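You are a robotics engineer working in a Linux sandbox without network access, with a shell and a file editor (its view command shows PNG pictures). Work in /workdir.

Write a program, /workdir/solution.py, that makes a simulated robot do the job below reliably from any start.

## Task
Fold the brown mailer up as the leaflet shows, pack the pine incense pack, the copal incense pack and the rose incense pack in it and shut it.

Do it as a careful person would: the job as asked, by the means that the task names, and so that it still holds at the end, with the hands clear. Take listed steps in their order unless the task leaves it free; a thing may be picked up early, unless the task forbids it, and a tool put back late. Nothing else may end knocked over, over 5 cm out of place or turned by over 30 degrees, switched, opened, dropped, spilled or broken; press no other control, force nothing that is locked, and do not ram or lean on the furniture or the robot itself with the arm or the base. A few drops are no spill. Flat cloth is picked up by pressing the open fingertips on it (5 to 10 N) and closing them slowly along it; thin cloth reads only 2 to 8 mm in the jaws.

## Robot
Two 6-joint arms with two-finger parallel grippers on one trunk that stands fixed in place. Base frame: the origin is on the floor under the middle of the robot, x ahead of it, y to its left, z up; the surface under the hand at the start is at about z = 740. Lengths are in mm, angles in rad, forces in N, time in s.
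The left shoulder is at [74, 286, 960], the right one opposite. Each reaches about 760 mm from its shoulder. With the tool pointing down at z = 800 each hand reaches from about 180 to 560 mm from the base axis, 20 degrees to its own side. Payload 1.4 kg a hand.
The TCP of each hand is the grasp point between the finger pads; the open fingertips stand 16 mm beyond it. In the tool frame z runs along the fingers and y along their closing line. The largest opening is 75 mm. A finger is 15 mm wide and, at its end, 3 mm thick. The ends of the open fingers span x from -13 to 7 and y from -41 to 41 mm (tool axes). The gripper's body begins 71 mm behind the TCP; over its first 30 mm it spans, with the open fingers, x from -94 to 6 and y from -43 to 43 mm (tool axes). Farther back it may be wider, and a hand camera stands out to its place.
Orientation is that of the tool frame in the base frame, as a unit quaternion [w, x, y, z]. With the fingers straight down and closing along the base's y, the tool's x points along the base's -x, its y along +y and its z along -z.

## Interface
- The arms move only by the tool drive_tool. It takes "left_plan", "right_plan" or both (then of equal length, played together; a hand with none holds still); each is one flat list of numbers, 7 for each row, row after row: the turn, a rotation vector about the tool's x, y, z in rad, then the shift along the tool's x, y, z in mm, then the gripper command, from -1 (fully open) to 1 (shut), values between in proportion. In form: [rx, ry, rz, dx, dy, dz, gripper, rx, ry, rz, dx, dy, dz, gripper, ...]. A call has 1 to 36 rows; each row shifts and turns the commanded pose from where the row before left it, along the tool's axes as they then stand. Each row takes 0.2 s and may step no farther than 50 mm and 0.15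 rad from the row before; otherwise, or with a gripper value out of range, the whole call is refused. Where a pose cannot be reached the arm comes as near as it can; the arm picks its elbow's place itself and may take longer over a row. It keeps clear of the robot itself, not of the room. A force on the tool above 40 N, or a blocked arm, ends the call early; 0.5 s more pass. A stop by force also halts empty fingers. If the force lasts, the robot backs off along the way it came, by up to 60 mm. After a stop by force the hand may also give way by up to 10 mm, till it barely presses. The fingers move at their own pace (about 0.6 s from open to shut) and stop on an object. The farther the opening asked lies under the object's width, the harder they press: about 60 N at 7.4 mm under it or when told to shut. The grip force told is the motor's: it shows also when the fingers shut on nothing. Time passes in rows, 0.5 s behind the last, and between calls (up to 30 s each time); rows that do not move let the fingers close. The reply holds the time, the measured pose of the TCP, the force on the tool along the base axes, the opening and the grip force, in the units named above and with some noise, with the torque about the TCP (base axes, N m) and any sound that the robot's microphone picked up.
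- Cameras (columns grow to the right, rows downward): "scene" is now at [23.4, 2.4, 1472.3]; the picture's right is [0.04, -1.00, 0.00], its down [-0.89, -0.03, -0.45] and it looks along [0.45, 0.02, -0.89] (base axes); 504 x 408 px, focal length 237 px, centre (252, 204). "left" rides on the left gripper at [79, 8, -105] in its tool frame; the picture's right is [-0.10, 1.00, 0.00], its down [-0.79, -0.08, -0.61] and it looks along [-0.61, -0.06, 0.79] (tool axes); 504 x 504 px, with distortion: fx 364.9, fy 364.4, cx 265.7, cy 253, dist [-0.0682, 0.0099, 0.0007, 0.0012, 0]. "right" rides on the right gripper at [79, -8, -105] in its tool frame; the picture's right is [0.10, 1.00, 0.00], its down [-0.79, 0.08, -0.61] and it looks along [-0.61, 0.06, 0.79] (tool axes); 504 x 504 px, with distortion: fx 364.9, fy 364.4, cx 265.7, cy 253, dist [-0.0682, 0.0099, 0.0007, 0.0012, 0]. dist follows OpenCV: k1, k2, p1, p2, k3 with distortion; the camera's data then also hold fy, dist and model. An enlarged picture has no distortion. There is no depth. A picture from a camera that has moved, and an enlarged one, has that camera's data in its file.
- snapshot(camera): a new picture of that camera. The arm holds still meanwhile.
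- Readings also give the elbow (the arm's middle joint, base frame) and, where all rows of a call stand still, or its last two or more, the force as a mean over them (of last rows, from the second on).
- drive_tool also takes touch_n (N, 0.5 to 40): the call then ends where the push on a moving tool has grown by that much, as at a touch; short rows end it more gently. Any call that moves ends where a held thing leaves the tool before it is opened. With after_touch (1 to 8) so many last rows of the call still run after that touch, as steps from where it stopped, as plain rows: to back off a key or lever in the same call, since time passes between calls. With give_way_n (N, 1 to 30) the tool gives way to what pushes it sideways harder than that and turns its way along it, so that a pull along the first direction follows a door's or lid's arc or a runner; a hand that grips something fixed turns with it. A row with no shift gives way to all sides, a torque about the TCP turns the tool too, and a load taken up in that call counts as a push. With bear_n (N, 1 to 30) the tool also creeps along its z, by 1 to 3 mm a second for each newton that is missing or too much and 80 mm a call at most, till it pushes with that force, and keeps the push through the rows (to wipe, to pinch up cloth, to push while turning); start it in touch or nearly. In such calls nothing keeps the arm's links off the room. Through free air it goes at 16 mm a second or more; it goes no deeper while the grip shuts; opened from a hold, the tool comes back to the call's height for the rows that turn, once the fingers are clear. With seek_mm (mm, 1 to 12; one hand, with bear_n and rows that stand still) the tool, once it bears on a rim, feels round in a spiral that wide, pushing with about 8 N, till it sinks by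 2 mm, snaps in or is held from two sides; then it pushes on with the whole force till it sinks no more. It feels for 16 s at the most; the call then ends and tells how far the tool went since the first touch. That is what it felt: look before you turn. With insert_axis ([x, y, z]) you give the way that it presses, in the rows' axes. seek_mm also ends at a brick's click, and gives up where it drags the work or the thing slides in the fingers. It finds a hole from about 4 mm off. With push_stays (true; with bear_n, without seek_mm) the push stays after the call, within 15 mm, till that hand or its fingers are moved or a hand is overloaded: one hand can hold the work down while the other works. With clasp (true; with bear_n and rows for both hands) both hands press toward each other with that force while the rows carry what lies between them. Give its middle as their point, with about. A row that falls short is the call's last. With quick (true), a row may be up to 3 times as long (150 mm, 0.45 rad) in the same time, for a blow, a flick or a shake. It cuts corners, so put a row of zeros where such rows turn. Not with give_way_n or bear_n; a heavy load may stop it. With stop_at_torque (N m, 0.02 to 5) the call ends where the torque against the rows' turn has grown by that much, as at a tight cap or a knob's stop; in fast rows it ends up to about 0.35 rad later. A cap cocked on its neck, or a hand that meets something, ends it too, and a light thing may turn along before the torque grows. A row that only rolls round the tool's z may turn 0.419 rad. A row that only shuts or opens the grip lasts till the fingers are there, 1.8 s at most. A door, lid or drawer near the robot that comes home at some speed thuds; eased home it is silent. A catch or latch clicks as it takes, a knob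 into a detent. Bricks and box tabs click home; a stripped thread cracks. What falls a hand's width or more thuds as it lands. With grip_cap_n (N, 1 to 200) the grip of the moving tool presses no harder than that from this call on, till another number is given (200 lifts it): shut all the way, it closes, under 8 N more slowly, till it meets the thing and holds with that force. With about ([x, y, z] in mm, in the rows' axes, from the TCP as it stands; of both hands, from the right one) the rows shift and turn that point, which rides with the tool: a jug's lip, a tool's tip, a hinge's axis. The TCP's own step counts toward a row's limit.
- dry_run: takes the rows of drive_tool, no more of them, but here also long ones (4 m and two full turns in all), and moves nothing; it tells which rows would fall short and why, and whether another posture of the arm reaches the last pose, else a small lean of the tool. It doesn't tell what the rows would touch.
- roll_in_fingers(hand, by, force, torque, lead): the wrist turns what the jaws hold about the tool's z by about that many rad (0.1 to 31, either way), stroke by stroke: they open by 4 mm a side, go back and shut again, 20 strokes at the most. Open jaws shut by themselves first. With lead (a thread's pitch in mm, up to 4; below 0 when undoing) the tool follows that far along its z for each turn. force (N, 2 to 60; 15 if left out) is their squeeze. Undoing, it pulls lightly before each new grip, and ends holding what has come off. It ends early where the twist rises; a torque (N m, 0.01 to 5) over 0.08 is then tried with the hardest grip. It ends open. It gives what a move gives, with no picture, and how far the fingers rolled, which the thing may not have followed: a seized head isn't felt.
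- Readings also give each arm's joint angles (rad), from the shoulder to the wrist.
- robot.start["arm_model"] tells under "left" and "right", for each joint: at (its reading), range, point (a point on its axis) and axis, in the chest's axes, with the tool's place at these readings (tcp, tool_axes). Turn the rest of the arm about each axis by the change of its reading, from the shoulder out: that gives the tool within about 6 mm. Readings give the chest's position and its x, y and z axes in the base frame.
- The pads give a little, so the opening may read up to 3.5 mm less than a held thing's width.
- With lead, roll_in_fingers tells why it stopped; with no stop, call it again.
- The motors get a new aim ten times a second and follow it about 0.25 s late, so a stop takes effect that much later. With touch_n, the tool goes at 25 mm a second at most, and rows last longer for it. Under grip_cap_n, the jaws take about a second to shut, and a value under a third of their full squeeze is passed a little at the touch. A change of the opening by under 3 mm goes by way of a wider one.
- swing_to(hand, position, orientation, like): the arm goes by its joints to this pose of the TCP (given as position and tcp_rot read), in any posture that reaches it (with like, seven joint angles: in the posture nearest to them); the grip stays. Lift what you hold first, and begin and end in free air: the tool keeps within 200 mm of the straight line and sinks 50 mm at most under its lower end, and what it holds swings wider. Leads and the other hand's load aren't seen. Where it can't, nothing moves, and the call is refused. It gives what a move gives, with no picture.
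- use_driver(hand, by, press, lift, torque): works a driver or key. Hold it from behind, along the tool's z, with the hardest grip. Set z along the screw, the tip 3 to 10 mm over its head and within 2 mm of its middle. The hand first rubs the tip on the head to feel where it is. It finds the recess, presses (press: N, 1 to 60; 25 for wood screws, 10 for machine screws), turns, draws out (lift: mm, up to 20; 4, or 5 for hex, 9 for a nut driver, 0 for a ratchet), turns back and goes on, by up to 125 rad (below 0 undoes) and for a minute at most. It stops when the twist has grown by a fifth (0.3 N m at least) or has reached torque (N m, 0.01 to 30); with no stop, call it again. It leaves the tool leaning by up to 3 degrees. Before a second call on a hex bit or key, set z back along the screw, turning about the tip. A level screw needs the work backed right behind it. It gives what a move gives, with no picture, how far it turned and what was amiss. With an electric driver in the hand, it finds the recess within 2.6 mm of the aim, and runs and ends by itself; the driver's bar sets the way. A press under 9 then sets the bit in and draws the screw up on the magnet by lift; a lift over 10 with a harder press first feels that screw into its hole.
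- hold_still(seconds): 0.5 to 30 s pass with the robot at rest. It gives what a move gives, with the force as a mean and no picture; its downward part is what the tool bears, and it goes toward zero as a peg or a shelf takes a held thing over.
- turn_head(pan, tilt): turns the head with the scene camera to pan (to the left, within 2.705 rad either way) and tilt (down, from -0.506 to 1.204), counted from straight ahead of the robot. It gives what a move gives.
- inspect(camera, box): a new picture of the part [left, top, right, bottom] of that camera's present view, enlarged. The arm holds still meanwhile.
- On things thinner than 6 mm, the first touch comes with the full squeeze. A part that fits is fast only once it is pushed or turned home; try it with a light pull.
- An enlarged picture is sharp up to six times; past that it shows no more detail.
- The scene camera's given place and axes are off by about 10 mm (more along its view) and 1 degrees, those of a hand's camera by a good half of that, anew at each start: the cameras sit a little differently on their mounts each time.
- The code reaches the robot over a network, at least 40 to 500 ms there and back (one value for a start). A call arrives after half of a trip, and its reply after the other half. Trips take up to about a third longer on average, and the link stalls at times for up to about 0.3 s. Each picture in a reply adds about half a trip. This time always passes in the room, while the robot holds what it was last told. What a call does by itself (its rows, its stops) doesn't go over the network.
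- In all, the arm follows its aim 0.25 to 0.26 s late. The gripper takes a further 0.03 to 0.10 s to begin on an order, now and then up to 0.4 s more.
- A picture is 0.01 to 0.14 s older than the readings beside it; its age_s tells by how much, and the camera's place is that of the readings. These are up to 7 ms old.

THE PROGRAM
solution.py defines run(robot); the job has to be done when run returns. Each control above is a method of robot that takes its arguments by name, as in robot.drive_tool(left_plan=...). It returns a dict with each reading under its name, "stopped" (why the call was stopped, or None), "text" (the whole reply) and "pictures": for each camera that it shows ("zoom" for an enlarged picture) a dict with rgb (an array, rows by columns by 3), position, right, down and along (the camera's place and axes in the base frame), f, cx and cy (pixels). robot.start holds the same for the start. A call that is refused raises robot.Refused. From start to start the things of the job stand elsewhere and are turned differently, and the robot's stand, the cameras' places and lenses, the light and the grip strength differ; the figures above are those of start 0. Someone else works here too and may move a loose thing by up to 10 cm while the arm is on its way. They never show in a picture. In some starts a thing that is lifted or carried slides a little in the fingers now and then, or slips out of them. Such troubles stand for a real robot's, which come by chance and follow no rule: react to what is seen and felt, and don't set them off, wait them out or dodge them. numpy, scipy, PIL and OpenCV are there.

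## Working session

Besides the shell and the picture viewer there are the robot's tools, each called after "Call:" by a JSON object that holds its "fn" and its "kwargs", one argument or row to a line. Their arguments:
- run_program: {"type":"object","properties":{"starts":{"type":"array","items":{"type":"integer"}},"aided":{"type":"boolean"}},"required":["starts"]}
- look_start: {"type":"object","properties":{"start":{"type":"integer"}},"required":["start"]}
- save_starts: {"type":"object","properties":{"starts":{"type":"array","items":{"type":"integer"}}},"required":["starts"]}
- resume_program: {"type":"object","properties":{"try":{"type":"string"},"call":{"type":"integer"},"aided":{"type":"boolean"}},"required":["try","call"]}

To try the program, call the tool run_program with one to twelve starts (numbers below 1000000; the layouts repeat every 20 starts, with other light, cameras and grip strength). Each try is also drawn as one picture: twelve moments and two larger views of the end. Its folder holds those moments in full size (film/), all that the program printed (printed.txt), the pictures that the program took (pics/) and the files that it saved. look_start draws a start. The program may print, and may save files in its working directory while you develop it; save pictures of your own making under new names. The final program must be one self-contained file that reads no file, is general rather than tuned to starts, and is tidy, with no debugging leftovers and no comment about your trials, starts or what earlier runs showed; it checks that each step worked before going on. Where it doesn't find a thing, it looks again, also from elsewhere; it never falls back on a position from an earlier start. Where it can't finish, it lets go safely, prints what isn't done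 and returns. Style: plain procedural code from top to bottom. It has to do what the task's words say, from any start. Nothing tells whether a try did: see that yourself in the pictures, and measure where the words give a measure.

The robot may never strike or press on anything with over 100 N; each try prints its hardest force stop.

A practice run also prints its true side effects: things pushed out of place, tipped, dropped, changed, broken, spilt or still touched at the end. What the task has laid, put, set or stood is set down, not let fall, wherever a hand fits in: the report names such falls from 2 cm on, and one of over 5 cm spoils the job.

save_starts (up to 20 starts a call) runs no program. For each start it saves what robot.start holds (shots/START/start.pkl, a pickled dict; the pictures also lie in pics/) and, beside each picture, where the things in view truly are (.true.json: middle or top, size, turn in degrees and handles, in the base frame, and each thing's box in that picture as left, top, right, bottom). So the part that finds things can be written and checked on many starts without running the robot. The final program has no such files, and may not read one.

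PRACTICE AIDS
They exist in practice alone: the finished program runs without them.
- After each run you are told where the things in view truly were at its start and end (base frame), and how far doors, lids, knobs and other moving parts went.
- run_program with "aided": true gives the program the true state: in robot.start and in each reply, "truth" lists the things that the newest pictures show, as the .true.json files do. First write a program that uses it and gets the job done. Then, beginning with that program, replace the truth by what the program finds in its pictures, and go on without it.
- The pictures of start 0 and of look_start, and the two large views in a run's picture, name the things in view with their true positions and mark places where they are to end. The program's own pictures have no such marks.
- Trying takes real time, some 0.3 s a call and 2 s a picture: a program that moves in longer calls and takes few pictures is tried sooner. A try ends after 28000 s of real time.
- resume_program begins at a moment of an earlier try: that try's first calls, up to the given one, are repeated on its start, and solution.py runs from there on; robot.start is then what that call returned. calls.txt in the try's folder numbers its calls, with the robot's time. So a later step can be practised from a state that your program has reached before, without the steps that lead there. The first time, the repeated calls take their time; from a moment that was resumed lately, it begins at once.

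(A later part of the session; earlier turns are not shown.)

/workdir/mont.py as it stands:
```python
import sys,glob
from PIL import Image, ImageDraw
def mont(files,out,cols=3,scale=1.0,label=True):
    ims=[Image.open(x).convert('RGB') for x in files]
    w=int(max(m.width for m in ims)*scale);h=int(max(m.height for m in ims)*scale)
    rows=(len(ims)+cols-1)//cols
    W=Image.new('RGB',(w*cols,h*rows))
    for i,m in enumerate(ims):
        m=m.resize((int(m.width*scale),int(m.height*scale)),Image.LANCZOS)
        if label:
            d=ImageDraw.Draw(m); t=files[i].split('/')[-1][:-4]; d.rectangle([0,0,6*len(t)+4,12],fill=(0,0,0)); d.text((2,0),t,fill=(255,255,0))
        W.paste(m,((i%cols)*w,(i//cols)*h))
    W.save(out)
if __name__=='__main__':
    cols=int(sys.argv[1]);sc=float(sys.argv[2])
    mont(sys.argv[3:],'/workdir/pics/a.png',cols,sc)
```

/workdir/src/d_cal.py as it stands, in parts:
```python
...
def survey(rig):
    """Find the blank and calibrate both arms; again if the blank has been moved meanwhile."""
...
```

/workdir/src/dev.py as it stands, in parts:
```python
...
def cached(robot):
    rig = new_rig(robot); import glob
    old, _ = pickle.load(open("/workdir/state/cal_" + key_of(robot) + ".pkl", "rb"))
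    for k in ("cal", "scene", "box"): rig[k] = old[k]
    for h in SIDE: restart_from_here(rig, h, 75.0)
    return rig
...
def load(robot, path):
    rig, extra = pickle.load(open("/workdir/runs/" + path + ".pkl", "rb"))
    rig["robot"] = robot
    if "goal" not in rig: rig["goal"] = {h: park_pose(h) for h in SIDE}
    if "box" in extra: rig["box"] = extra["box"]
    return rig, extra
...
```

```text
truly, parts that move: brown mailer right inner wall turns from 90 (shut) to 0 (open) degrees: -0 at the start, -0 to -0 on the way, -0 at the end; brown mailer right wall top turns from 90 (shut) to 0 (open) degrees: -0 at the start, -0 to -0 on the way, -0 at the end; brown mailer right outer wall turns from 90 (shut) to 0 (open) degrees: -0 at the start, -0 to -0 on the way, -0 at the end; brown mailer right back ear turns from 90 (shut) to 0 (open) degrees: 0 at the start, 0 to 0 on the way, 0 at the end; brown mailer right front ear turns from 90 (shut) to 0 (open) degrees: -0 at the start, -0 to -0 on the way, -0 at the end; brown mailer right lid wing turns from 90 (shut) to 0 (open) degrees: 0 at the start, 0 to 0 on the way, 0 at the end; brown mailer left inner wall turns from 90 (shut) to 0 (open) degrees: -0 at the start, -0 to -0 on the way, -0 at the end; brown mailer left front ear turns from 90 (shut) to 0 (open) degrees: -0 at the start, -0 to -0 on the way, -0 at the end
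left 13 rms 0.91 [ 0.4 -0.3 -0.3 -2.5 -0.2 -0.3] [-0.4 -0.3  0.2 -0.2]
right 13 rms 0.98 [ 0.8 -0.3 -0.4 -2.2  2.3 -2.7] [ 0.5  0.4  0.3 -0.5]
box [366.8  10.4  -2.1] [366.9  10.3  -2.1] 291 70.9
{'stopped': 'NoneType', 'text': 'str', 'time': 'float', 'chest position': 'list', 'chest axes': 'list', 'head pan, tilt': 'list', 'pictures': 'dict'} []

start 4: the program ran to its end; ended at 74 s after 63 calls; force stops 0; side effects: none; picture: runs/031_start4/film.png
truly, at the start (base frame, mm): brown mailer middle [353.0, -4.0, 741.0], turned -89.0 degrees; pine incense pack middle [460.0, 311.0, 748.0], turned -107.0 degrees; brown mailer inside top [357.0, -3.0, 743.0], turned -89.0 degrees; copal incense pack middle [556.0, -210.0, 748.0], turned -102.0 degrees; rose incense pack middle [509.0, -299.0, 748.0], turned 102.0 degrees; mould wall middle [315.0, -455.0, 763.0], turned -90.0 degrees; mould wall middle [346.0, -455.0, 763.0], turned -90.0 degrees; mould wall middle [377.0, -455.0, 763.0], turned -90.0 degrees; mould wall middle [408.0, -455.0, 763.0], turned -90.0 degrees; rammer middle [446.0, -455.0, 771.0], turned -90.0 degrees; parts rack middle [420.0, -455.0, 749.0], turned -90.0 degrees; rammer middle [486.0, -455.0, 771.0], turned -90.0 degrees; brown mailer left front ear middle [270.0, 126.0, 741.0], turned to -0.0 degrees (shut 90.0, open 0.0); brown mailer front wall middle [271.0, -5.0, 741.0], turned to -0.0 degrees (shut 90.0, open 0.0); rammer middle [526.0, -455.0, 771.0], turned -90.0 degrees; brown mailer left outer wall middle [351.0, 145.0, 741.0], turned to -0.0 degrees (shut 90.0, open 0.0)
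truly, at the end (base frame, mm): brown mailer middle [353.0, -4.0, 741.0], turned -89.0 degrees; pine incense pack middle [460.0, 311.0, 748.0], turned -107.0 degrees; brown mailer inside top [357.0, -3.0, 743.0], turned -89.0 degrees; copal incense pack middle [556.0, -210.0, 748.0], turned -102.0 degrees; rose incense pack middle [509.0, -299.0, 748.0], turned 102.0 degrees; mould wall middle [315.0, -455.0, 763.0], turned -90.0 degrees; mould wall middle [346.0, -455.0, 763.0], turned -90.0 degrees; mould wall middle [377.0, -455.0, 763.0], turned -90.0 degrees; mould wall middle [408.0, -455.0, 763.0], turned -90.0 degrees; rammer middle [446.0, -455.0, 771.0], turned -90.0 degrees; parts rack middle [420.0, -455.0, 749.0], turned -90.0 degrees; rammer middle [486.0, -455.0, 771.0], turned -90.0 degrees; brown mailer right inner wall middle [358.0, -229.0, 741.0], turned to -0.0 degrees (shut 90.0, open 0.0); rammer middle [526.0, -455.0, 771.0], turned -90.0 degrees; brown mailer left inner wall middle [349.0, 222.0, 741.0], turned to -0.0 degrees (shut 90.0, open 0.0); brown mailer right wall top middle [357.0, -191.0, 741.0], turned to -0.0 degrees (shut 90.0, open 0.0)
truly, parts that move: brown mailer left front ear turns from 90 (shut) to 0 (open) degrees: -0 at the start, -0 to -0 on the way, -0 at the end; brown mailer front wall turns from 90 (shut) to 0 (open) degrees: -0 at the start, -0 to -0 on the way, -0 at the end; brown mailer left outer wall turns from 90 (shut) to 0 (open) degrees: -0 at the start, -0 to -0 on the way, -0 at the end; brown mailer right inner wall turns from 90 (shut) to 0 (open) degrees: -0 at the start, -0 to -0 on the way, -0 at the end; brown mailer left inner wall turns from 90 (shut) to 0 (open) degrees: -0 at the start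, -0 to -0 on the way, -0 at the end; brown mailer right wall top turns from 90 (shut) to 0 (open) degrees: -0 at the start, -0 to -0 on the way, -0 at the end; brown mailer left wall top turns from 90 (shut) to 0 (open) degrees: -0 at the start, -0 to -0 on the way, -0 at the end; brown mailer left back ear turns from 90 (shut) to 0 (open) degrees: 0 at the start, 0 to 0 on the way, 0 at the end
left 12 rms 0.95 [ 0.6 -0.9 -0.7 -2.7 -0.5 -0.2] [-0.3 -0.   0.3 -0.4]
right 13 rms 1.00 [ 0.4 -1.   0.5  0.4 -1.1  3.9] [ 0.2  0.4  0.2 -0.3]
box [358.9   1.2   2.1] [358.9   1.1   2.1] 304 72.2
{'stopped': 'NoneType', 'text': 'str', 'time': 'float', 'chest position': 'list', 'chest axes': 'list', 'head pan, tilt': 'list', 'pictures': 'dict'} []

start 5: the program ran to its end; ended at 80 s after 63 calls; force stops 0; side effects: none; picture: runs/031_start5/film.png
truly, at the start (base frame, mm): brown mailer middle [337.0, 71.0, 741.0], turned -64.0 degrees; pine incense pack middle [410.0, 349.0, 748.0], turned -62.0 degrees; brown mailer inside top [340.0, 72.0, 743.0], turned -64.0 degrees; copal incense pack middle [548.0, -174.0, 748.0], turned -74.0 degrees; rose incense pack middle [443.0, -265.0, 748.0], turned -85.0 degrees; brown mailer left back ear middle [353.0, 224.0, 741.0], turned to 0.0 degrees (shut 90.0, open 0.0); brown mailer right front ear middle [320.0, -83.0, 741.0], turned to -0.0 degrees (shut 90.0, open 0.0); brown mailer left outer wall middle [272.0, 205.0, 741.0], turned to -0.0 degrees (shut 90.0, open 0.0); brown mailer left wall top middle [255.0, 240.0, 741.0], turned to -0.0 degrees (shut 90.0, open 0.0); brown mailer right outer wall middle [401.0, -64.0, 741.0], turned to -0.0 degrees (shut 90.0, open 0.0); brown mailer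 left lid wing middle [428.0, 257.0, 741.0], turned to 0.0 degrees (shut 90.0, open 0.0); brown mailer right wall top middle [418.0, -99.0, 741.0], turned to -0.0 degrees (shut 90.0, open 0.0); brown mailer back wall middle [412.0, 107.0, 741.0], turned to -0.0 degrees (shut 90.0, open 0.0); brown mailer right inner wall middle [435.0, -133.0, 741.0], turned to -0.0 degrees (shut 90.0, open 0.0); brown mailer left inner wall middle [239.0, 274.0, 741.0], turned to -0.0 degrees (shut 90.0, open 0.0); brown mailer left front ear middle [207.0, 153.0, 741.0], turned to -0.0 degrees (shut 90.0, open 0.0)
truly, at the end (base frame, mm): brown mailer middle [337.0, 71.0, 741.0], turned -64.0 degrees; pine incense pack middle [410.0, 349.0, 748.0], turned -62.0 degrees; brown mailer inside top [340.0, 72.0, 743.0], turned -64.0 degrees; copal incense pack middle [548.0, -174.0, 748.0], turned -74.0 degrees; rose incense pack middle [443.0, -265.0, 748.0], turned -85.0 degrees; mould wall middle [315.0, -455.0, 763.0], turned -90.0 degrees; mould wall middle [346.0, -455.0, 763.0], turned -90.0 degrees; mould wall middle [377.0, -455.0, 763.0], turned -90.0 degrees; mould wall middle [408.0, -455.0, 763.0], turned -90.0 degrees; rammer middle [446.0, -455.0, 771.0], turned -90.0 degrees; parts rack middle [420.0, -455.0, 749.0], turned -90.0 degrees; brown mailer left inner wall middle [239.0, 274.0, 741.0], turned to -0.0 degrees (shut 90.0, open 0.0); rammer middle [486.0, -455.0, 771.0], turned -90.0 degrees; brown mailer left wall top middle [255.0, 240.0, 741.0], turned to -0.0 degrees (shut 90.0, open 0.0); brown mailer left back ear middle [353.0, 224.0, 741.0], turned to 0.0 degrees (shut 90.0, open 0.0); rammer middle [526.0, -455.0, 771.0], turned -90.0 degrees
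truly, parts that move: brown mailer left back ear turns from 90 (shut) to 0 (open) degrees: 0 at the start, 0 to 0 on the way, 0 at the end; brown mailer right front ear turns from 90 (shut) to 0 (open) degrees: -0 at the start, -0 to -0 on the way, -0 at the end; brown mailer left outer wall turns from 90 (shut) to 0 (open) degrees: -0 at the start, -0 to -0 on the way, -0 at the end; brown mailer left wall top turns from 90 (shut) to 0 (open) degrees: -0 at the start, -0 to -0 on the way, -0 at the end; brown mailer right outer wall turns from 90 (shut) to 0 (open) degrees: -0 at the start, -0 to -0 on the way, -0 at the end; brown mailer left lid wing turns from 90 (shut) to 0 (open) degrees: 0 at the start, 0 to 0 on the way, 0 at the end; brown mailer right wall top turns from 90 (shut) to 0 (open) degrees: -0 at the start, -0 to -0 on the way, -0 at the end; brown mailer back wall turns from 90 (shut) to 0 (open) degrees: -0 at the start, -0 to -0 on the way, -0 at the end
left 12 rms 0.83 [-0.6 -0.4  0.5  1.   0.4 -3.2] [-0.1 -0.4 -0.   0.1]
right 12 rms 0.79 [-0.6 -0.8  0.1  1.1 -0.3 -0. ] [ 0.4  0.2 -0.2 -0. ]
box [334.2  67.   25.2] [334.3  67.1  25.2] 280 77.7
{'stopped': 'NoneType', 'text': 'str', 'time': 'float', 'chest position': 'list', 'chest axes': 'list', 'head pan, tilt': 'list', 'pictures': 'dict'} []

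start 6: the program ran to its end; ended at 75 s after 63 calls; force stops 0; side effects: none; picture: runs/031_start6/film.png
truly, at the start (base frame, mm): brown mailer middle [357.0, 61.0, 741.0], turned -95.0 degrees; pine incense pack middle [392.0, 395.0, 748.0], turned -60.0 degrees; brown mailer inside top [361.0, 60.0, 743.0], turned -95.0 degrees; copal incense pack middle [500.0, -152.0, 748.0], turned -90.0 degrees; rose incense pack middle [519.0, -214.0, 748.0], turned -89.0 degrees; mould wall middle [346.0, -405.0, 763.0], turned -90.0 degrees; mould wall middle [377.0, -405.0, 763.0], turned -90.0 degrees; mould wall middle [315.0, -405.0, 763.0], turned -90.0 degrees; brown mailer left outer wall middle [370.0, 209.0, 741.0], turned to -0.0 degrees (shut 90.0, open 0.0); mould wall middle [408.0, -405.0, 763.0], turned -90.0 degrees; brown mailer left front ear middle [287.0, 198.0, 741.0], turned to -0.0 degrees (shut 90.0, open 0.0); brown mailer left wall top middle [373.0, 248.0, 741.0], turned to -0.0 degrees (shut 90.0, open 0.0); rammer middle [446.0, -405.0, 771.0], turned -90.0 degrees; brown mailer left inner wall middle [376.0, 286.0, 741.0], turned to -0.0 degrees (shut 90.0, open 0.0); parts rack middle [420.0, -405.0, 749.0], turned -90.0 degrees; brown mailer left back ear middle [449.0, 184.0, 741.0], turned to 0.0 degrees (shut 90.0, open 0.0)
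truly, at the end (base frame, mm): brown mailer middle [357.0, 61.0, 741.0], turned -95.0 degrees; pine incense pack middle [392.0, 395.0, 748.0], turned -60.0 degrees; brown mailer inside top [361.0, 60.0, 743.0], turned -95.0 degrees; copal incense pack middle [500.0, -152.0, 748.0], turned -90.0 degrees; rose incense pack middle [519.0, -214.0, 748.0], turned -89.0 degrees; mould wall middle [315.0, -405.0, 763.0], turned -90.0 degrees; mould wall middle [346.0, -405.0, 763.0], turned -90.0 degrees; mould wall middle [377.0, -405.0, 763.0], turned -90.0 degrees; mould wall middle [408.0, -405.0, 763.0], turned -90.0 degrees; rammer middle [446.0, -405.0, 771.0], turned -90.0 degrees; parts rack middle [420.0, -405.0, 749.0], turned -90.0 degrees; rammer middle [486.0, -405.0, 771.0], turned -90.0 degrees; brown mailer left inner wall middle [376.0, 286.0, 741.0], turned to -0.0 degrees (shut 90.0, open 0.0); brown mailer left wall top middle [373.0, 248.0, 741.0], turned to -0.0 degrees (shut 90.0, open 0.0); rammer middle [526.0, -405.0, 771.0], turned -90.0 degrees; brown mailer left front ear middle [287.0, 198.0, 741.0], turned to -0.0 degrees (shut 90.0, open 0.0)
truly, parts that move: brown mailer left outer wall turns from 90 (shut) to 0 (open) degrees: -0 at the start, -0 to -0 on the way, -0 at the end; brown mailer left front ear turns from 90 (shut) to 0 (open) degrees: -0 at the start, -0 to -0 on the way, -0 at the end; brown mailer left wall top turns from 90 (shut) to 0 (open) degrees: -0 at the start, -0 to -0 on the way, -0 at the end; brown mailer left inner wall turns from 90 (shut) to 0 (open) degrees: -0 at the start, -0 to -0 on the way, -0 at the end; brown mailer left back ear turns from 90 (shut) to 0 (open) degrees: 0 at the start, 0 to 0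 on the way, 0 at the end; brown mailer front wall turns from 90 (shut) to 0 (open) degrees: -0 at the start, -0 to -0 on the way, -0 at the end; brown mailer back wall turns from 90 (shut) to 0 (open) degrees: -0 at the start, -0 to -0 on the way, -0 at the end; brown mailer left lid wing turns from 90 (shut) to 0 (open) degrees: 0 at the start, 0 to 0 on the way, 0 at the end
left 13 rms 1.10 [ 0.7 -0.6 -0.3 -0.6 -0.9  2.7] [-0.2 -0.8 -0.7  0.1]
right 13 rms 0.69 [ 0.9 -1.6  1.4  2.1 -0.7  2. ] [ 0.1 -0.2 -0.3  0. ]
box [371.5  47.   -3.7] [371.6  47.   -3.7] 293 73.4
{'stopped': 'NoneType', 'text': 'str', 'time': 'float', 'chest position': 'list', 'chest axes': 'list', 'head pan, tilt': 'list', 'pictures': 'dict'} []

start 7: the program ran to its end; ended at 75 s after 63 calls; force stops 0; side effects: none; picture: runs/031_start7/film.png
truly, at the start (base frame, mm): brown mailer middle [365.0, 4.0, 741.0], turned -93.0 degrees; pine incense pack middle [396.0, 336.0, 748.0], turned -79.0 degrees; brown mailer inside top [369.0, 4.0, 743.0], turned -93.0 degrees; copal incense pack middle [611.0, -210.0, 748.0], turned -64.0 degrees; rose incense pack middle [531.0, -310.0, 748.0], turned 91.0 degrees; mould wall middle [315.0, -455.0, 763.0], turned -90.0 degrees; mould wall middle [346.0, -455.0, 763.0], turned -90.0 degrees; brown mailer left front ear middle [290.0, 138.0, 741.0], turned to -0.0 degrees (shut 90.0, open 0.0); mould wall middle [377.0, -455.0, 763.0], turned -90.0 degrees; brown mailer front wall middle [282.0, 8.0, 741.0], turned to 0.0 degrees (shut 90.0, open 0.0); mould wall middle [408.0, -455.0, 763.0], turned -90.0 degrees; brown mailer left outer wall middle [372.0, 153.0, 741.0], turned to -0.0 degrees (shut 90.0, open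 0.0); brown mailer left wall top middle [374.0, 192.0, 741.0], turned to -0.0 degrees (shut 90.0, open 0.0); rammer middle [446.0, -455.0, 771.0], turned -90.0 degrees; parts rack middle [420.0, -455.0, 749.0], turned -90.0 degrees; brown mailer left inner wall middle [375.0, 230.0, 741.0], turned to -0.0 degrees (shut 90.0, open 0.0)
truly, at the end (base frame, mm): brown mailer middle [365.0, 4.0, 741.0], turned -93.0 degrees; pine incense pack middle [396.0, 336.0, 748.0], turned -79.0 degrees; brown mailer inside top [369.0, 4.0, 743.0], turned -93.0 degrees; copal incense pack middle [611.0, -210.0, 748.0], turned -64.0 degrees; rose incense pack middle [531.0, -310.0, 748.0], turned 91.0 degrees; mould wall middle [315.0, -455.0, 763.0], turned -90.0 degrees; mould wall middle [346.0, -455.0, 763.0], turned -90.0 degrees; mould wall middle [377.0, -455.0, 763.0], turned -90.0 degrees; mould wall middle [408.0, -455.0, 763.0], turned -90.0 degrees; rammer middle [446.0, -455.0, 771.0], turned -90.0 degrees; parts rack middle [420.0, -455.0, 749.0], turned -90.0 degrees; rammer middle [486.0, -455.0, 771.0], turned -90.0 degrees; brown mailer right inner wall middle [354.0, -221.0, 742.0], turned to -0.0 degrees (shut 90.0, open 0.0); rammer middle [526.0, -455.0, 771.0], turned -90.0 degrees; brown mailer left inner wall middle [375.0, 230.0, 741.0], turned to -0.0 degrees (shut 90.0, open 0.0); brown mailer right wall top middle [356.0, -184.0, 742.0], turned to -0.0 degrees (shut 90.0, open 0.0)
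truly, parts that move: brown mailer left front ear turns from 90 (shut) to 0 (open) degrees: -0 at the start, -0 to -0 on the way, -0 at the end; brown mailer front wall turns from 90 (shut) to 0 (open) degrees: 0 at the start, 0 to 0 on the way, 0 at the end; brown mailer left outer wall turns from 90 (shut) to 0 (open) degrees: -0 at the start, -0 to -0 on the way, -0 at the end; brown mailer left wall top turns from 90 (shut) to 0 (open) degrees: -0 at the start, -0 to -0 on the way, -0 at the end; brown mailer left inner wall turns from 90 (shut) to 0 (open) degrees: -0 at the start, -0 to -0 on the way, -0 at the end; brown mailer right inner wall turns from 90 (shut) to 0 (open) degrees: -0 at the start, -0 to -0 on the way, -0 at the end; brown mailer left back ear turns from 90 (shut) to 0 (open) degrees: 0 at the start, 0 to 0 on the way, 0 at the end; brown mailer back wall turns from 90 (shut) to 0 (open) degrees: -0 at the start, -0 to -0 on the way, -0 at the end
left 13 rms 0.84 [-0.2 -0.8  0.  -0.1 -0.   0.4] [-0.8 -0.5 -0.   0.1]
right 11 rms 0.96 [-0.9 -1.3  1.   1.2 -1.8 -3.6] [-0.   0.1  0.   0. ]
box [388.4   2.3  -3.3] [388.4   2.2  -3.3] 260 74.0
{'stopped': 'NoneType', 'text': 'str', 'time': 'float', 'chest position': 'list', 'chest axes': 'list', 'head pan, tilt': 'list', 'pictures': 'dict'} []

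start 9: the program ran to its end; ended at 80 s after 63 calls; force stops 0; side effects: none; picture: runs/031_start9/film.png
truly, at the start (base frame, mm): brown mailer middle [303.0, -95.0, 741.0], turned -90.0 degrees; pine incense pack middle [250.0, 259.0, 748.0], turned -83.0 degrees; brown mailer inside top [307.0, -95.0, 743.0], turned -90.0 degrees; copal incense pack middle [486.0, -298.0, 748.0], turned -96.0 degrees; rose incense pack middle [450.0, -368.0, 748.0], turned -91.0 degrees; brown mailer right outer wall middle [302.0, -244.0, 741.0], turned to -0.0 degrees (shut 90.0, open 0.0); brown mailer left outer wall middle [304.0, 54.0, 741.0], turned to -0.0 degrees (shut 90.0, open 0.0); brown mailer left front ear middle [222.0, 37.0, 741.0], turned to -0.0 degrees (shut 90.0, open 0.0); brown mailer right wall top middle [301.0, -283.0, 741.0], turned to -0.0 degrees (shut 90.0, open 0.0); brown mailer right back ear middle [383.0, -226.0, 741.0], turned to 0.0 degrees (shut 90.0, open 0.0); brown mailer left wall top middle [304.0, 93.0, 741.0], turned to -0.0 degrees (shut 90.0, open 0.0); brown mailer right inner wall middle [301.0, -320.0, 741.0], turned to -0.0 degrees (shut 90.0, open 0.0); brown mailer right front ear middle [220.0, -225.0, 741.0], turned to -0.0 degrees (shut 90.0, open 0.0); brown mailer left inner wall middle [304.0, 131.0, 741.0], turned to -0.0 degrees (shut 90.0, open 0.0); brown mailer left back ear middle [385.0, 35.0, 741.0], turned to 0.0 degrees (shut 90.0, open 0.0); brown mailer front wall middle [220.0, -94.0, 741.0], turned to -0.0 degrees (shut 90.0, open 0.0)
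truly, at the end (base frame, mm): brown mailer middle [303.0, -95.0, 741.0], turned -90.0 degrees; pine incense pack middle [250.0, 259.0, 748.0], turned -83.0 degrees; brown mailer inside top [307.0, -95.0, 743.0], turned -90.0 degrees; copal incense pack middle [486.0, -298.0, 748.0], turned -96.0 degrees; rose incense pack middle [450.0, -368.0, 748.0], turned -91.0 degrees; mould wall middle [296.0, -555.0, 763.0], turned -90.0 degrees; mould wall middle [265.0, -555.0, 763.0], turned -90.0 degrees; mould wall middle [327.0, -555.0, 763.0], turned -90.0 degrees; mould wall middle [358.0, -555.0, 763.0], turned -90.0 degrees; brown mailer right inner wall middle [301.0, -320.0, 741.0], turned to -0.0 degrees (shut 90.0, open 0.0); rammer middle [396.0, -555.0, 771.0], turned -90.0 degrees; parts rack middle [370.0, -555.0, 749.0], turned -90.0 degrees; brown mailer right wall top middle [301.0, -283.0, 741.0], turned to -0.0 degrees (shut 90.0, open 0.0); rammer middle [436.0, -555.0, 771.0], turned -90.0 degrees; blue t-shirt middle [439.0, 540.0, 742.0], its own corners (two of the hem, then the upper outer ends) [[179.0, 722.0, 742.0], [179.0, 358.0, 743.0], [566.0, 265.0, 743.0], [566.0, 815.0, 743.0]], the middle of its top edge [663.0, 540.0, 742.0], 100% lying open; brown mailer right outer wall middle [302.0, -244.0, 741.0], turned to -0.0 degrees (shut 90.0, open 0.0)
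truly, parts that move: brown mailer right outer wall turns from 90 (shut) to 0 (open) degrees: -0 at the start, -0 to -0 on the way, -0 at the end; brown mailer left outer wall turns from 90 (shut) to 0 (open) degrees: -0 at the start, -0 to -0 on the way, -0 at the end; brown mailer left front ear turns from 90 (shut) to 0 (open) degrees: -0 at the start, -0 to -0 on the way, -0 at the end; brown mailer right wall top turns from 90 (shut) to 0 (open) degrees: -0 at the start, -0 to -0 on the way, -0 at the end; brown mailer right back ear turns from 90 (shut) to 0 (open) degrees: 0 at the start, 0 to 0 on the way, 0 at the end; brown mailer left wall top turns from 90 (shut) to 0 (open) degrees: -0 at the start, -0 to -0 on the way, -0 at the end; brown mailer right inner wall turns from 90 (shut) to 0 (open) degrees: -0 at the start, -0 to -0 on the way, -0 at the end; brown mailer right front ear turns from 90 (shut) to 0 (open) degrees: -0 at the start, -0 to -0 on the way, -0 at the end
left 13 rms 1.08 [ 0.7 -1.   1.  -2.5  0.1  0.9] [-0.2 -0.1  0.2 -0.1]
right 12 rms 0.95 [ 1.   0.2  1.1  1.3  1.7 -0.6] [ 0.4 -0.   0.3 -0.9]
box [285.5 -93.4   0.4] [285.6 -93.2   0.4] 254 78.1
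{'stopped': 'NoneType', 'text': 'str', 'time': 'float', 'chest position': 'list', 'chest axes': 'list', 'head pan, tilt': 'list', 'pictures': 'dict'} []

start 12: the program ran to its end; ended at 81 s after 63 calls; force stops 0; side effects: none; picture: runs/031_start12/film.png
truly, at the start (base frame, mm): brown mailer middle [238.0, -99.0, 741.0], turned -86.0 degrees; pine incense pack middle [351.0, 266.0, 748.0], turned -86.0 degrees; brown mailer inside top [242.0, -99.0, 743.0], turned -86.0 degrees; copal incense pack middle [463.0, -284.0, 748.0], turned -71.0 degrees; rose incense pack middle [450.0, -368.0, 748.0], turned -91.0 degrees; brown mailer left back ear middle [309.0, 38.0, 741.0], turned to 0.0 degrees (shut 90.0, open 0.0); brown mailer left outer wall middle [227.0, 50.0, 741.0], turned to -0.0 degrees (shut 90.0, open 0.0); brown mailer left wall top middle [224.0, 88.0, 741.0], turned to -0.0 degrees (shut 90.0, open 0.0); brown mailer left inner wall middle [221.0, 126.0, 741.0], turned to -0.0 degrees (shut 90.0, open 0.0); brown mailer left lid wing middle [391.0, 41.0, 741.0], turned to 0.0 degrees (shut 90.0, open 0.0); brown mailer back wall middle [321.0, -93.0, 741.0], turned to -0.0 degrees (shut 90.0, open 0.0); brown mailer lid middle [402.0, -87.0, 741.0], turned to -0.0 degrees (shut 90.0, open 0.0); brown mailer front wall middle [155.0, -105.0, 741.0], turned to -0.0 degrees (shut 90.0, open 0.0); brown mailer right inner wall middle [255.0, -324.0, 741.0], turned to -0.0 degrees (shut 90.0, open 0.0); brown mailer right wall top middle [252.0, -286.0, 741.0], turned to -0.0 degrees (shut 90.0, open 0.0); brown mailer right back ear middle [329.0, -223.0, 741.0], turned to 0.0 degrees (shut 90.0, open 0.0)
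truly, at the end (base frame, mm): brown mailer middle [238.0, -99.0, 741.0], turned -86.0 degrees; pine incense pack middle [351.0, 266.0, 748.0], turned -86.0 degrees; brown mailer inside top [242.0, -99.0, 743.0], turned -86.0 degrees; copal incense pack middle [463.0, -284.0, 748.0], turned -71.0 degrees; rose incense pack middle [450.0, -368.0, 748.0], turned -91.0 degrees; mould wall middle [296.0, -555.0, 763.0], turned -90.0 degrees; mould wall middle [265.0, -555.0, 763.0], turned -90.0 degrees; mould wall middle [327.0, -555.0, 763.0], turned -90.0 degrees; brown mailer right inner wall middle [255.0, -324.0, 741.0], turned to -0.0 degrees (shut 90.0, open 0.0); mould wall middle [358.0, -555.0, 763.0], turned -90.0 degrees; rammer middle [396.0, -555.0, 771.0], turned -90.0 degrees; brown mailer right wall top middle [252.0, -286.0, 741.0], turned to -0.0 degrees (shut 90.0, open 0.0); parts rack middle [370.0, -555.0, 749.0], turned -90.0 degrees; rammer middle [436.0, -555.0, 771.0], turned -90.0 degrees; blue t-shirt middle [439.0, 540.0, 742.0], its own corners (two of the hem, then the upper outer ends) [[179.0, 722.0, 742.0], [179.0, 358.0, 743.0], [566.0, 265.0, 743.0], [566.0, 815.0, 743.0]], the middle of its top edge [663.0, 540.0, 742.0], 100% lying open; brown mailer right outer wall middle [249.0, -248.0, 741.0], turned to -0.0 degrees (shut 90.0, open 0.0)
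truly, parts that move: brown mailer left back ear turns from 90 (shut) to 0 (open) degrees: 0 at the start, 0 to 0 on the way, 0 at the end; brown mailer left outer wall turns from 90 (shut) to 0 (open) degrees: -0 at the start, -0 to -0 on the way, -0 at the end; brown mailer left wall top turns from 90 (shut) to 0 (open) degrees: -0 at the start, -0 to -0 on the way, -0 at the end; brown mailer left inner wall turns from 90 (shut) to 0 (open) degrees: -0 at the start, -0 to -0 on the way, -0 at the end; brown mailer left lid wing turns from 90 (shut) to 0 (open) degrees: 0 at the start, 0 to 0 on the way, 0 at the end; brown mailer back wall turns from 90 (shut) to 0 (open) degrees: -0 at the start, -0 to -0 on the way, -0 at the end; brown mailer lid turns from 90 (shut) to 0 (open) degrees: -0 at the start, -0 to -0 on the way, -0 at the end; brown mailer front wall turns from 90 (shut) to 0 (open) degrees: -0 at the start, -0 to -0 on the way, -0 at the end
left 13 rms 1.05 [ 0.2 -0.7  0.6 -2.4 -0.7  0.7] [-0.6 -0.3  0.3  0.1]
right 11 rms 1.03 [ 0.3 -0.1 -0.3  0.8 -0.6 -3.9] [ 0.3 -0.  -0.  -0.2]
box [ 219.  -113.1    4.9] [ 219.  -113.2    4.9] 209 78.9
{'stopped': 'NoneType', 'text': 'str', 'time': 'float', 'chest position': 'list', 'chest axes': 'list', 'head pan, tilt': 'list', 'pictures': 'dict'} []

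start 13: the program ran to its end; ended at 103 s after 63 calls; force stops 0; side effects: none; picture: runs/031_start13/film.png
truly, at the start (base frame, mm): brown mailer middle [332.0, -113.0, 741.0], turned -110.0 degrees; pine incense pack middle [321.0, 211.0, 748.0], turned -79.0 degrees; brown mailer inside top [336.0, -114.0, 743.0], turned -110.0 degrees; copal incense pack middle [483.0, -364.0, 748.0], turned -94.0 degrees; rose incense pack middle [507.0, -431.0, 748.0], turned 93.0 degrees; brown mailer right back ear middle [363.0, -264.0, 741.0], turned to 0.0 degrees (shut 90.0, open 0.0); brown mailer right lid wing middle [441.0, -290.0, 741.0], turned to 0.0 degrees (shut 90.0, open 0.0); brown mailer right wall top middle [267.0, -289.0, 741.0], turned to -0.0 degrees (shut 90.0, open 0.0); brown mailer right outer wall middle [280.0, -253.0, 741.0], turned to -0.0 degrees (shut 90.0, open 0.0); brown mailer left front ear middle [302.0, 38.0, 741.0], turned to -0.0 degrees (shut 90.0, open 0.0); brown mailer right inner wall middle [254.0, -325.0, 741.0], turned to -0.0 degrees (shut 90.0, open 0.0); brown mailer front wall middle [255.0, -84.0, 741.0], turned to -0.0 degrees (shut 90.0, open 0.0); brown mailer left outer wall middle [384.0, 27.0, 741.0], turned to -0.0 degrees (shut 90.0, open 0.0); brown mailer back wall middle [410.0, -142.0, 741.0], turned to -0.0 degrees (shut 90.0, open 0.0); brown mailer left wall top middle [398.0, 63.0, 741.0], turned to -0.0 degrees (shut 90.0, open 0.0); brown mailer lid middle [486.0, -170.0, 741.0], turned to -0.0 degrees (shut 90.0, open 0.0)
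truly, at the end (base frame, mm): brown mailer middle [332.0, -113.0, 741.0], turned -110.0 degrees; pine incense pack middle [321.0, 211.0, 748.0], turned -79.0 degrees; brown mailer inside top [336.0, -114.0, 743.0], turned -110.0 degrees; copal incense pack middle [483.0, -364.0, 748.0], turned -94.0 degrees; rose incense pack middle [507.0, -431.0, 748.0], turned 93.0 degrees; brown mailer right inner wall middle [254.0, -325.0, 741.0], turned to -0.0 degrees (shut 90.0, open 0.0); brown mailer right wall top middle [267.0, -289.0, 741.0], turned to -0.0 degrees (shut 90.0, open 0.0); mould wall middle [315.0, -605.0, 763.0], turned -90.0 degrees; mould wall middle [346.0, -605.0, 763.0], turned -90.0 degrees; mould wall middle [377.0, -605.0, 763.0], turned -90.0 degrees; brown mailer right outer wall middle [280.0, -253.0, 741.0], turned to -0.0 degrees (shut 90.0, open 0.0); brown mailer right back ear middle [363.0, -264.0, 741.0], turned to 0.0 degrees (shut 90.0, open 0.0); mould wall middle [408.0, -605.0, 763.0], turned -90.0 degrees; blue t-shirt middle [489.0, 490.0, 742.0], its own corners (two of the hem, then the upper outer ends) [[229.0, 672.0, 742.0], [229.0, 308.0, 743.0], [616.0, 215.0, 743.0], [616.0, 765.0, 743.0]], the middle of its top edge [713.0, 490.0, 742.0], 100% lying open; brown mailer right lid wing middle [441.0, -290.0, 741.0], turned to 0.0 degrees (shut 90.0, open 0.0); rammer middle [446.0, -605.0, 771.0], turned -90.0 degrees
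truly, parts that move: brown mailer right back ear turns from 90 (shut) to 0 (open) degrees: 0 at the start, 0 to 0 on the way, 0 at the end; brown mailer right lid wing turns from 90 (shut) to 0 (open) degrees: 0 at the start, 0 to 0 on the way, 0 at the end; brown mailer right wall top turns from 90 (shut) to 0 (open) degrees: -0 at the start, -0 to -0 on the way, -0 at the end; brown mailer right outer wall turns from 90 (shut) to 0 (open) degrees: -0 at the start, -0 to -0 on the way, -0 at the end; brown mailer left front ear turns from 90 (shut) to 0 (open) degrees: -0 at the start, -0 to -0 on the way, -0 at the end; brown mailer right inner wall turns from 90 (shut) to 0 (open) degrees: -0 at the start, -0 to -0 on the way, -0 at the end; brown mailer front wall turns from 90 (shut) to 0 (open) degrees: -0 at the start, -0 to -0 on the way, -0 at the end; brown mailer left outer wall turns from 90 (shut) to 0 (open) degrees: -0 at the start, -0 to -0 on the way, -0 at the end
left 12 rms 1.02 [ 0.8 -0.6 -0.1 -0.5  1.8 -0.4] [-0.1 -0.3 -0.2  0.4]
right 13 rms 0.98 [ 0.8  0.5  0.7 -0.   2.1  0.8] [ 0.4  0.4  0.7 -0.8]
box [ 322.9 -129.1  -19.8] [ 323.  -129.   -19.8] 289 99.2
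{'stopped': 'NoneType', 'text': 'str', 'time': 'float', 'chest position': 'list', 'chest axes': 'list', 'head pan, tilt': 'list', 'pictures': 'dict'} []

start 14: the program ran to its end; ended at 82 s after 63 calls; force stops 0; side effects: none; picture: runs/031_start14/film.png
truly, at the start (base frame, mm): brown mailer middle [305.0, 37.0, 741.0], turned -86.0 degrees; pine incense pack middle [347.0, 356.0, 748.0], turned -111.0 degrees; brown mailer inside top [309.0, 37.0, 743.0], turned -86.0 degrees; copal incense pack middle [481.0, -186.0, 748.0], turned -91.0 degrees; rose incense pack middle [399.0, -271.0, 748.0], turned -93.0 degrees; brown mailer right outer wall middle [316.0, -112.0, 741.0], turned to -0.0 degrees (shut 90.0, open 0.0); brown mailer right wall top middle [319.0, -150.0, 741.0], turned to -0.0 degrees (shut 90.0, open 0.0); brown mailer right inner wall middle [322.0, -188.0, 741.0], turned to -0.0 degrees (shut 90.0, open 0.0); brown mailer right front ear middle [234.0, -99.0, 741.0], turned to -0.0 degrees (shut 90.0, open 0.0); brown mailer right back ear middle [396.0, -87.0, 741.0], turned to 0.0 degrees (shut 90.0, open 0.0); brown mailer left outer wall middle [295.0, 186.0, 741.0], turned to -0.0 degrees (shut 90.0, open 0.0); brown mailer left front ear middle [215.0, 161.0, 741.0], turned to -0.0 degrees (shut 90.0, open 0.0); brown mailer right lid wing middle [478.0, -79.0, 741.0], turned to 0.0 degrees (shut 90.0, open 0.0); brown mailer left back ear middle [377.0, 173.0, 741.0], turned to 0.0 degrees (shut 90.0, open 0.0); brown mailer left wall top middle [292.0, 224.0, 741.0], turned to -0.0 degrees (shut 90.0, open 0.0); brown mailer front wall middle [223.0, 31.0, 741.0], turned to -0.0 degrees (shut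 90.0, open 0.0)
truly, at the end (base frame, mm): brown mailer middle [305.0, 37.0, 741.0], turned -86.0 degrees; pine incense pack middle [347.0, 356.0, 748.0], turned -111.0 degrees; brown mailer inside top [309.0, 37.0, 743.0], turned -86.0 degrees; copal incense pack middle [481.0, -186.0, 748.0], turned -91.0 degrees; rose incense pack middle [399.0, -271.0, 748.0], turned -93.0 degrees; mould wall middle [296.0, -455.0, 763.0], turned -90.0 degrees; mould wall middle [265.0, -455.0, 763.0], turned -90.0 degrees; mould wall middle [327.0, -455.0, 763.0], turned -90.0 degrees; mould wall middle [358.0, -455.0, 763.0], turned -90.0 degrees; rammer middle [396.0, -455.0, 771.0], turned -90.0 degrees; parts rack middle [370.0, -455.0, 749.0], turned -90.0 degrees; rammer middle [436.0, -455.0, 771.0], turned -90.0 degrees; rammer middle [476.0, -455.0, 771.0], turned -90.0 degrees; brown mailer left inner wall middle [289.0, 262.0, 741.0], turned to -0.0 degrees (shut 90.0, open 0.0); brown mailer left wall top middle [292.0, 224.0, 741.0], turned to -0.0 degrees (shut 90.0, open 0.0); brown mailer right inner wall middle [322.0, -188.0, 741.0], turned to -0.0 degrees (shut 90.0, open 0.0)
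truly, parts that move: brown mailer right outer wall turns from 90 (shut) to 0 (open) degrees: -0 at the start, -0 to -0 on the way, -0 at the end; brown mailer right wall top turns from 90 (shut) to 0 (open) degrees: -0 at the start, -0 to -0 on the way, -0 at the end; brown mailer right inner wall turns from 90 (shut) to 0 (open) degrees: -0 at the start, -0 to -0 on the way, -0 at the end; brown mailer right front ear turns from 90 (shut) to 0 (open) degrees: -0 at the start, -0 to -0 on the way, -0 at the end; brown mailer right back ear turns from 90 (shut) to 0 (open) degrees: 0 at the start, 0 to 0 on the way, 0 at the end; brown mailer left outer wall turns from 90 (shut) to 0 (open) degrees: -0 at the start, -0 to -0 on the way, -0 at the end; brown mailer left front ear turns from 90 (shut) to 0 (open) degrees: -0 at the start, -0 to -0 on the way, -0 at the end; brown mailer right lid wing turns from 90 (shut) to 0 (open) degrees: 0 at the start, 0 to 0 on the way, 0 at the end
left 12 rms 1.17 [ 1.2 -0.5  0.6 -6.2  2.4  0.2] [ 0.2 -0.1 -0.2  0.1]
right 13 rms 1.07 [ 0.4 -1.3  0.8  1.2 -0.8  3.7] [-0.2 -0.3  0.2 -0.1]
box [298.7  24.    4.9] [298.8  24.1   4.9] 239 80.5
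{'stopped': 'NoneType', 'text': 'str', 'time': 'float', 'chest position': 'list', 'chest axes': 'list', 'head pan, tilt': 'list', 'pictures': 'dict'} []

start 17: the program ran to its end; ended at 93 s after 63 calls; force stops 0; side effects: none; picture: runs/031_start17/film.png
truly, at the start (base frame, mm): brown mailer middle [315.0, -191.0, 741.0], turned -76.0 degrees; pine incense pack middle [414.0, 185.0, 748.0], turned -110.0 degrees; brown mailer inside top [318.0, -190.0, 743.0], turned -76.0 degrees; copal incense pack middle [526.0, -356.0, 748.0], turned -90.0 degrees; rose incense pack middle [563.0, -463.0, 748.0], turned 71.0 degrees; brown mailer left inner wall middle [260.0, 28.0, 741.0], turned to -0.0 degrees (shut 90.0, open 0.0); brown mailer left wall top middle [269.0, -9.0, 741.0], turned to -0.0 degrees (shut 90.0, open 0.0); brown mailer left outer wall middle [278.0, -46.0, 741.0], turned to -0.0 degrees (shut 90.0, open 0.0); brown mailer left back ear middle [362.0, -44.0, 741.0], turned to 0.0 degrees (shut 90.0, open 0.0); brown mailer left front ear middle [204.0, -84.0, 741.0], turned to -0.0 degrees (shut 90.0, open 0.0); brown mailer left lid wing middle [442.0, -27.0, 741.0], turned to 0.0 degrees (shut 90.0, open 0.0); brown mailer right front ear middle [267.0, -337.0, 741.0], turned to -0.0 degrees (shut 90.0, open 0.0); brown mailer right outer wall middle [351.0, -335.0, 741.0], turned to -0.0 degrees (shut 90.0, open 0.0); brown mailer right wall top middle [360.0, -373.0, 741.0], turned to -0.0 degrees (shut 90.0, open 0.0); brown mailer right inner wall middle [369.0, -410.0, 741.0], turned to -0.0 degrees (shut 90.0, open 0.0); brown mailer back wall middle [395.0, -171.0, 741.0], turned to -0.0 degrees (shut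 90.0, open 0.0)
truly, at the end (base frame, mm): brown mailer middle [315.0, -191.0, 741.0], turned -76.0 degrees; pine incense pack middle [414.0, 185.0, 748.0], turned -110.0 degrees; brown mailer inside top [318.0, -190.0, 743.0], turned -76.0 degrees; copal incense pack middle [526.0, -356.0, 748.0], turned -90.0 degrees; rose incense pack middle [563.0, -463.0, 748.0], turned 71.0 degrees; brown mailer right inner wall middle [369.0, -410.0, 741.0], turned to -0.0 degrees (shut 90.0, open 0.0); brown mailer right wall top middle [360.0, -373.0, 741.0], turned to -0.0 degrees (shut 90.0, open 0.0); brown mailer right front ear middle [267.0, -337.0, 741.0], turned to -0.0 degrees (shut 90.0, open 0.0); brown mailer right outer wall middle [351.0, -335.0, 741.0], turned to -0.0 degrees (shut 90.0, open 0.0); mould wall middle [315.0, -605.0, 763.0], turned -90.0 degrees; mould wall middle [346.0, -605.0, 763.0], turned -90.0 degrees; mould wall middle [377.0, -605.0, 763.0], turned -90.0 degrees; mould wall middle [408.0, -605.0, 763.0], turned -90.0 degrees; brown mailer right back ear middle [425.0, -298.0, 741.0], turned to 0.0 degrees (shut 90.0, open 0.0); blue t-shirt middle [489.0, 490.0, 742.0], its own corners (two of the hem, then the upper outer ends) [[229.0, 672.0, 742.0], [229.0, 308.0, 743.0], [616.0, 215.0, 743.0], [616.0, 765.0, 743.0]], the middle of its top edge [713.0, 490.0, 742.0], 100% lying open; rammer middle [446.0, -605.0, 771.0], turned -90.0 degrees
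truly, parts that move: brown mailer left inner wall turns from 90 (shut) to 0 (open) degrees: -0 at the start, -0 to -0 on the way, -0 at the end; brown mailer left wall top turns from 90 (shut) to 0 (open) degrees: -0 at the start, -0 to -0 on the way, -0 at the end; brown mailer left outer wall turns from 90 (shut) to 0 (open) degrees: -0 at the start, -0 to -0 on the way, -0 at the end; brown mailer left back ear turns from 90 (shut) to 0 (open) degrees: 0 at the start, 0 to 0 on the way, 0 at the end; brown mailer left front ear turns from 90 (shut) to 0 (open) degrees: -0 at the start, -0 to -0 on the way, -0 at the end; brown mailer left lid wing turns from 90 (shut) to 0 (open) degrees: 0 at the start, 0 to 0 on the way, 0 at the end; brown mailer right front ear turns from 90 (shut) to 0 (open) degrees: -0 at the start, -0 to -0 on the way, -0 at the end; brown mailer right outer wall turns from 90 (shut) to 0 (open) degrees: -0 at the start, -0 to -0 on the way, -0 at the end
left 13 rms 0.88 [-0.8  0.6 -0.1  2.1 -1.3 -1.3] [-0.  -0.4 -0.6  0.1]
right 13 rms 0.97 [-0.2 -0.2  1.1  0.7  1.1  0.9] [ 0.3  0.   0.2 -0.5]
box [ 321.1 -173.7   13.2] [ 321.1 -173.7   13.2] 274 90.6
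{'stopped': 'NoneType', 'text': 'str', 'time': 'float', 'chest position': 'list', 'chest axes': 'list', 'head pan, tilt': 'list', 'pictures': 'dict'} []
```

```bash
cd /workdir; cp runs/031_start*/cal_*.pkl state/; ls state
python3 - <<'E'
import pickle,glob,numpy as np
np.set_printoptions(precision=1,suppress=True)
for s in (1,2,3,4,5,6,7,9,12,13,14,17):
    r,_=pickle.load(open(glob.glob(f'runs/031_start{s}/cal_*.pkl')[0],'rb'))
    m=(r['cal']['left'][13:16]+r['cal']['right'][13:16])/2
    print(s,r['box'],r['box'][:2]-m[:2],r['cal']['left'][13:16],r['cal']['right'][13:16])
E
ls runs/031_start9/pics | tail -4; python3 mont.py 2 1.3 $(ls runs/031_start9/pics/*zoom.png | tail -2) $(ls runs/031_start1/pics/*zoom.png | tail -2)
```

```text
cal_18.9_4.9_1468.7.pkl
cal_19.9_21.0_1472.0.pkl
cal_20.1_15.6_1470.9.pkl
cal_20.7_-4.0_1470.2.pkl
cal_20.9_-11.7_1471.0.pkl
cal_23.7_5.3_1472.6.pkl
cal_24.0_-8.7_1473.1.pkl
cal_25.6_4.3_1474.3.pkl
cal_26.3_-19.1_1474.5.pkl
cal_28.0_-5.2_1476.5.pkl
cal_28.5_0.2_1476.8.pkl
cal_34.2_-4.5_1482.8.pkl
1 [321.1  74.8  -7.7] [284.4  72. ] [31.4  1.6 -0.6] [42.   3.9 -2.6]
2 [267.  -74.3 -27.9] [273.8 -74.5] [-14.6  -1.1   0.4] [1.  1.6 0.2]
3 [366.8  10.4  -2.1] [370.8  -9.3] [-6.4 17.9 -1.5] [-1.5 21.5  0.8]
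4 [358.9   1.2   2.1] [357.6   3.3] [-12.1  -1.   -1.5] [14.7 -3.2 -1.3]
5 [334.2  67.   25.2] [329.2  65.7] [10.1  2.9  0.1] [-0.1 -0.3 -2.1]
6 [371.5  47.   -3.7] [348.7  69.9] [  8.1 -25.4  -1. ] [ 37.5 -20.3  -2. ]
7 [388.4   2.3  -3.3] [359.5   1.6] [29.2 -1.5 -1.1] [28.6  2.9 -3. ]
9 [285.5 -93.4   0.4] [302.1 -91.9] [-30.4  -3.8   0.4] [-2.9  0.9  0.8]
12 [ 219.  -113.1    4.9] [238.3 -97.6] [-26.3 -16.9   1.3] [-12.4 -14.   -0.4]
13 [ 322.9 -129.1  -19.8] [ 330.5 -112.3] [-13.8 -17.3  -0.9] [ -1.4 -16.2   2.1]
14 [298.7  24.    4.9] [309.2  40.4] [-33.9 -15.    2. ] [ 13.  -17.7   0.2]
17 [ 321.1 -173.7   13.2] [ 301.8 -194. ] [24.  21.   1.2] [14.4 19.5  0.1]
073_zoom.json
073_zoom.png
074_zoom.json
074_zoom.png
```

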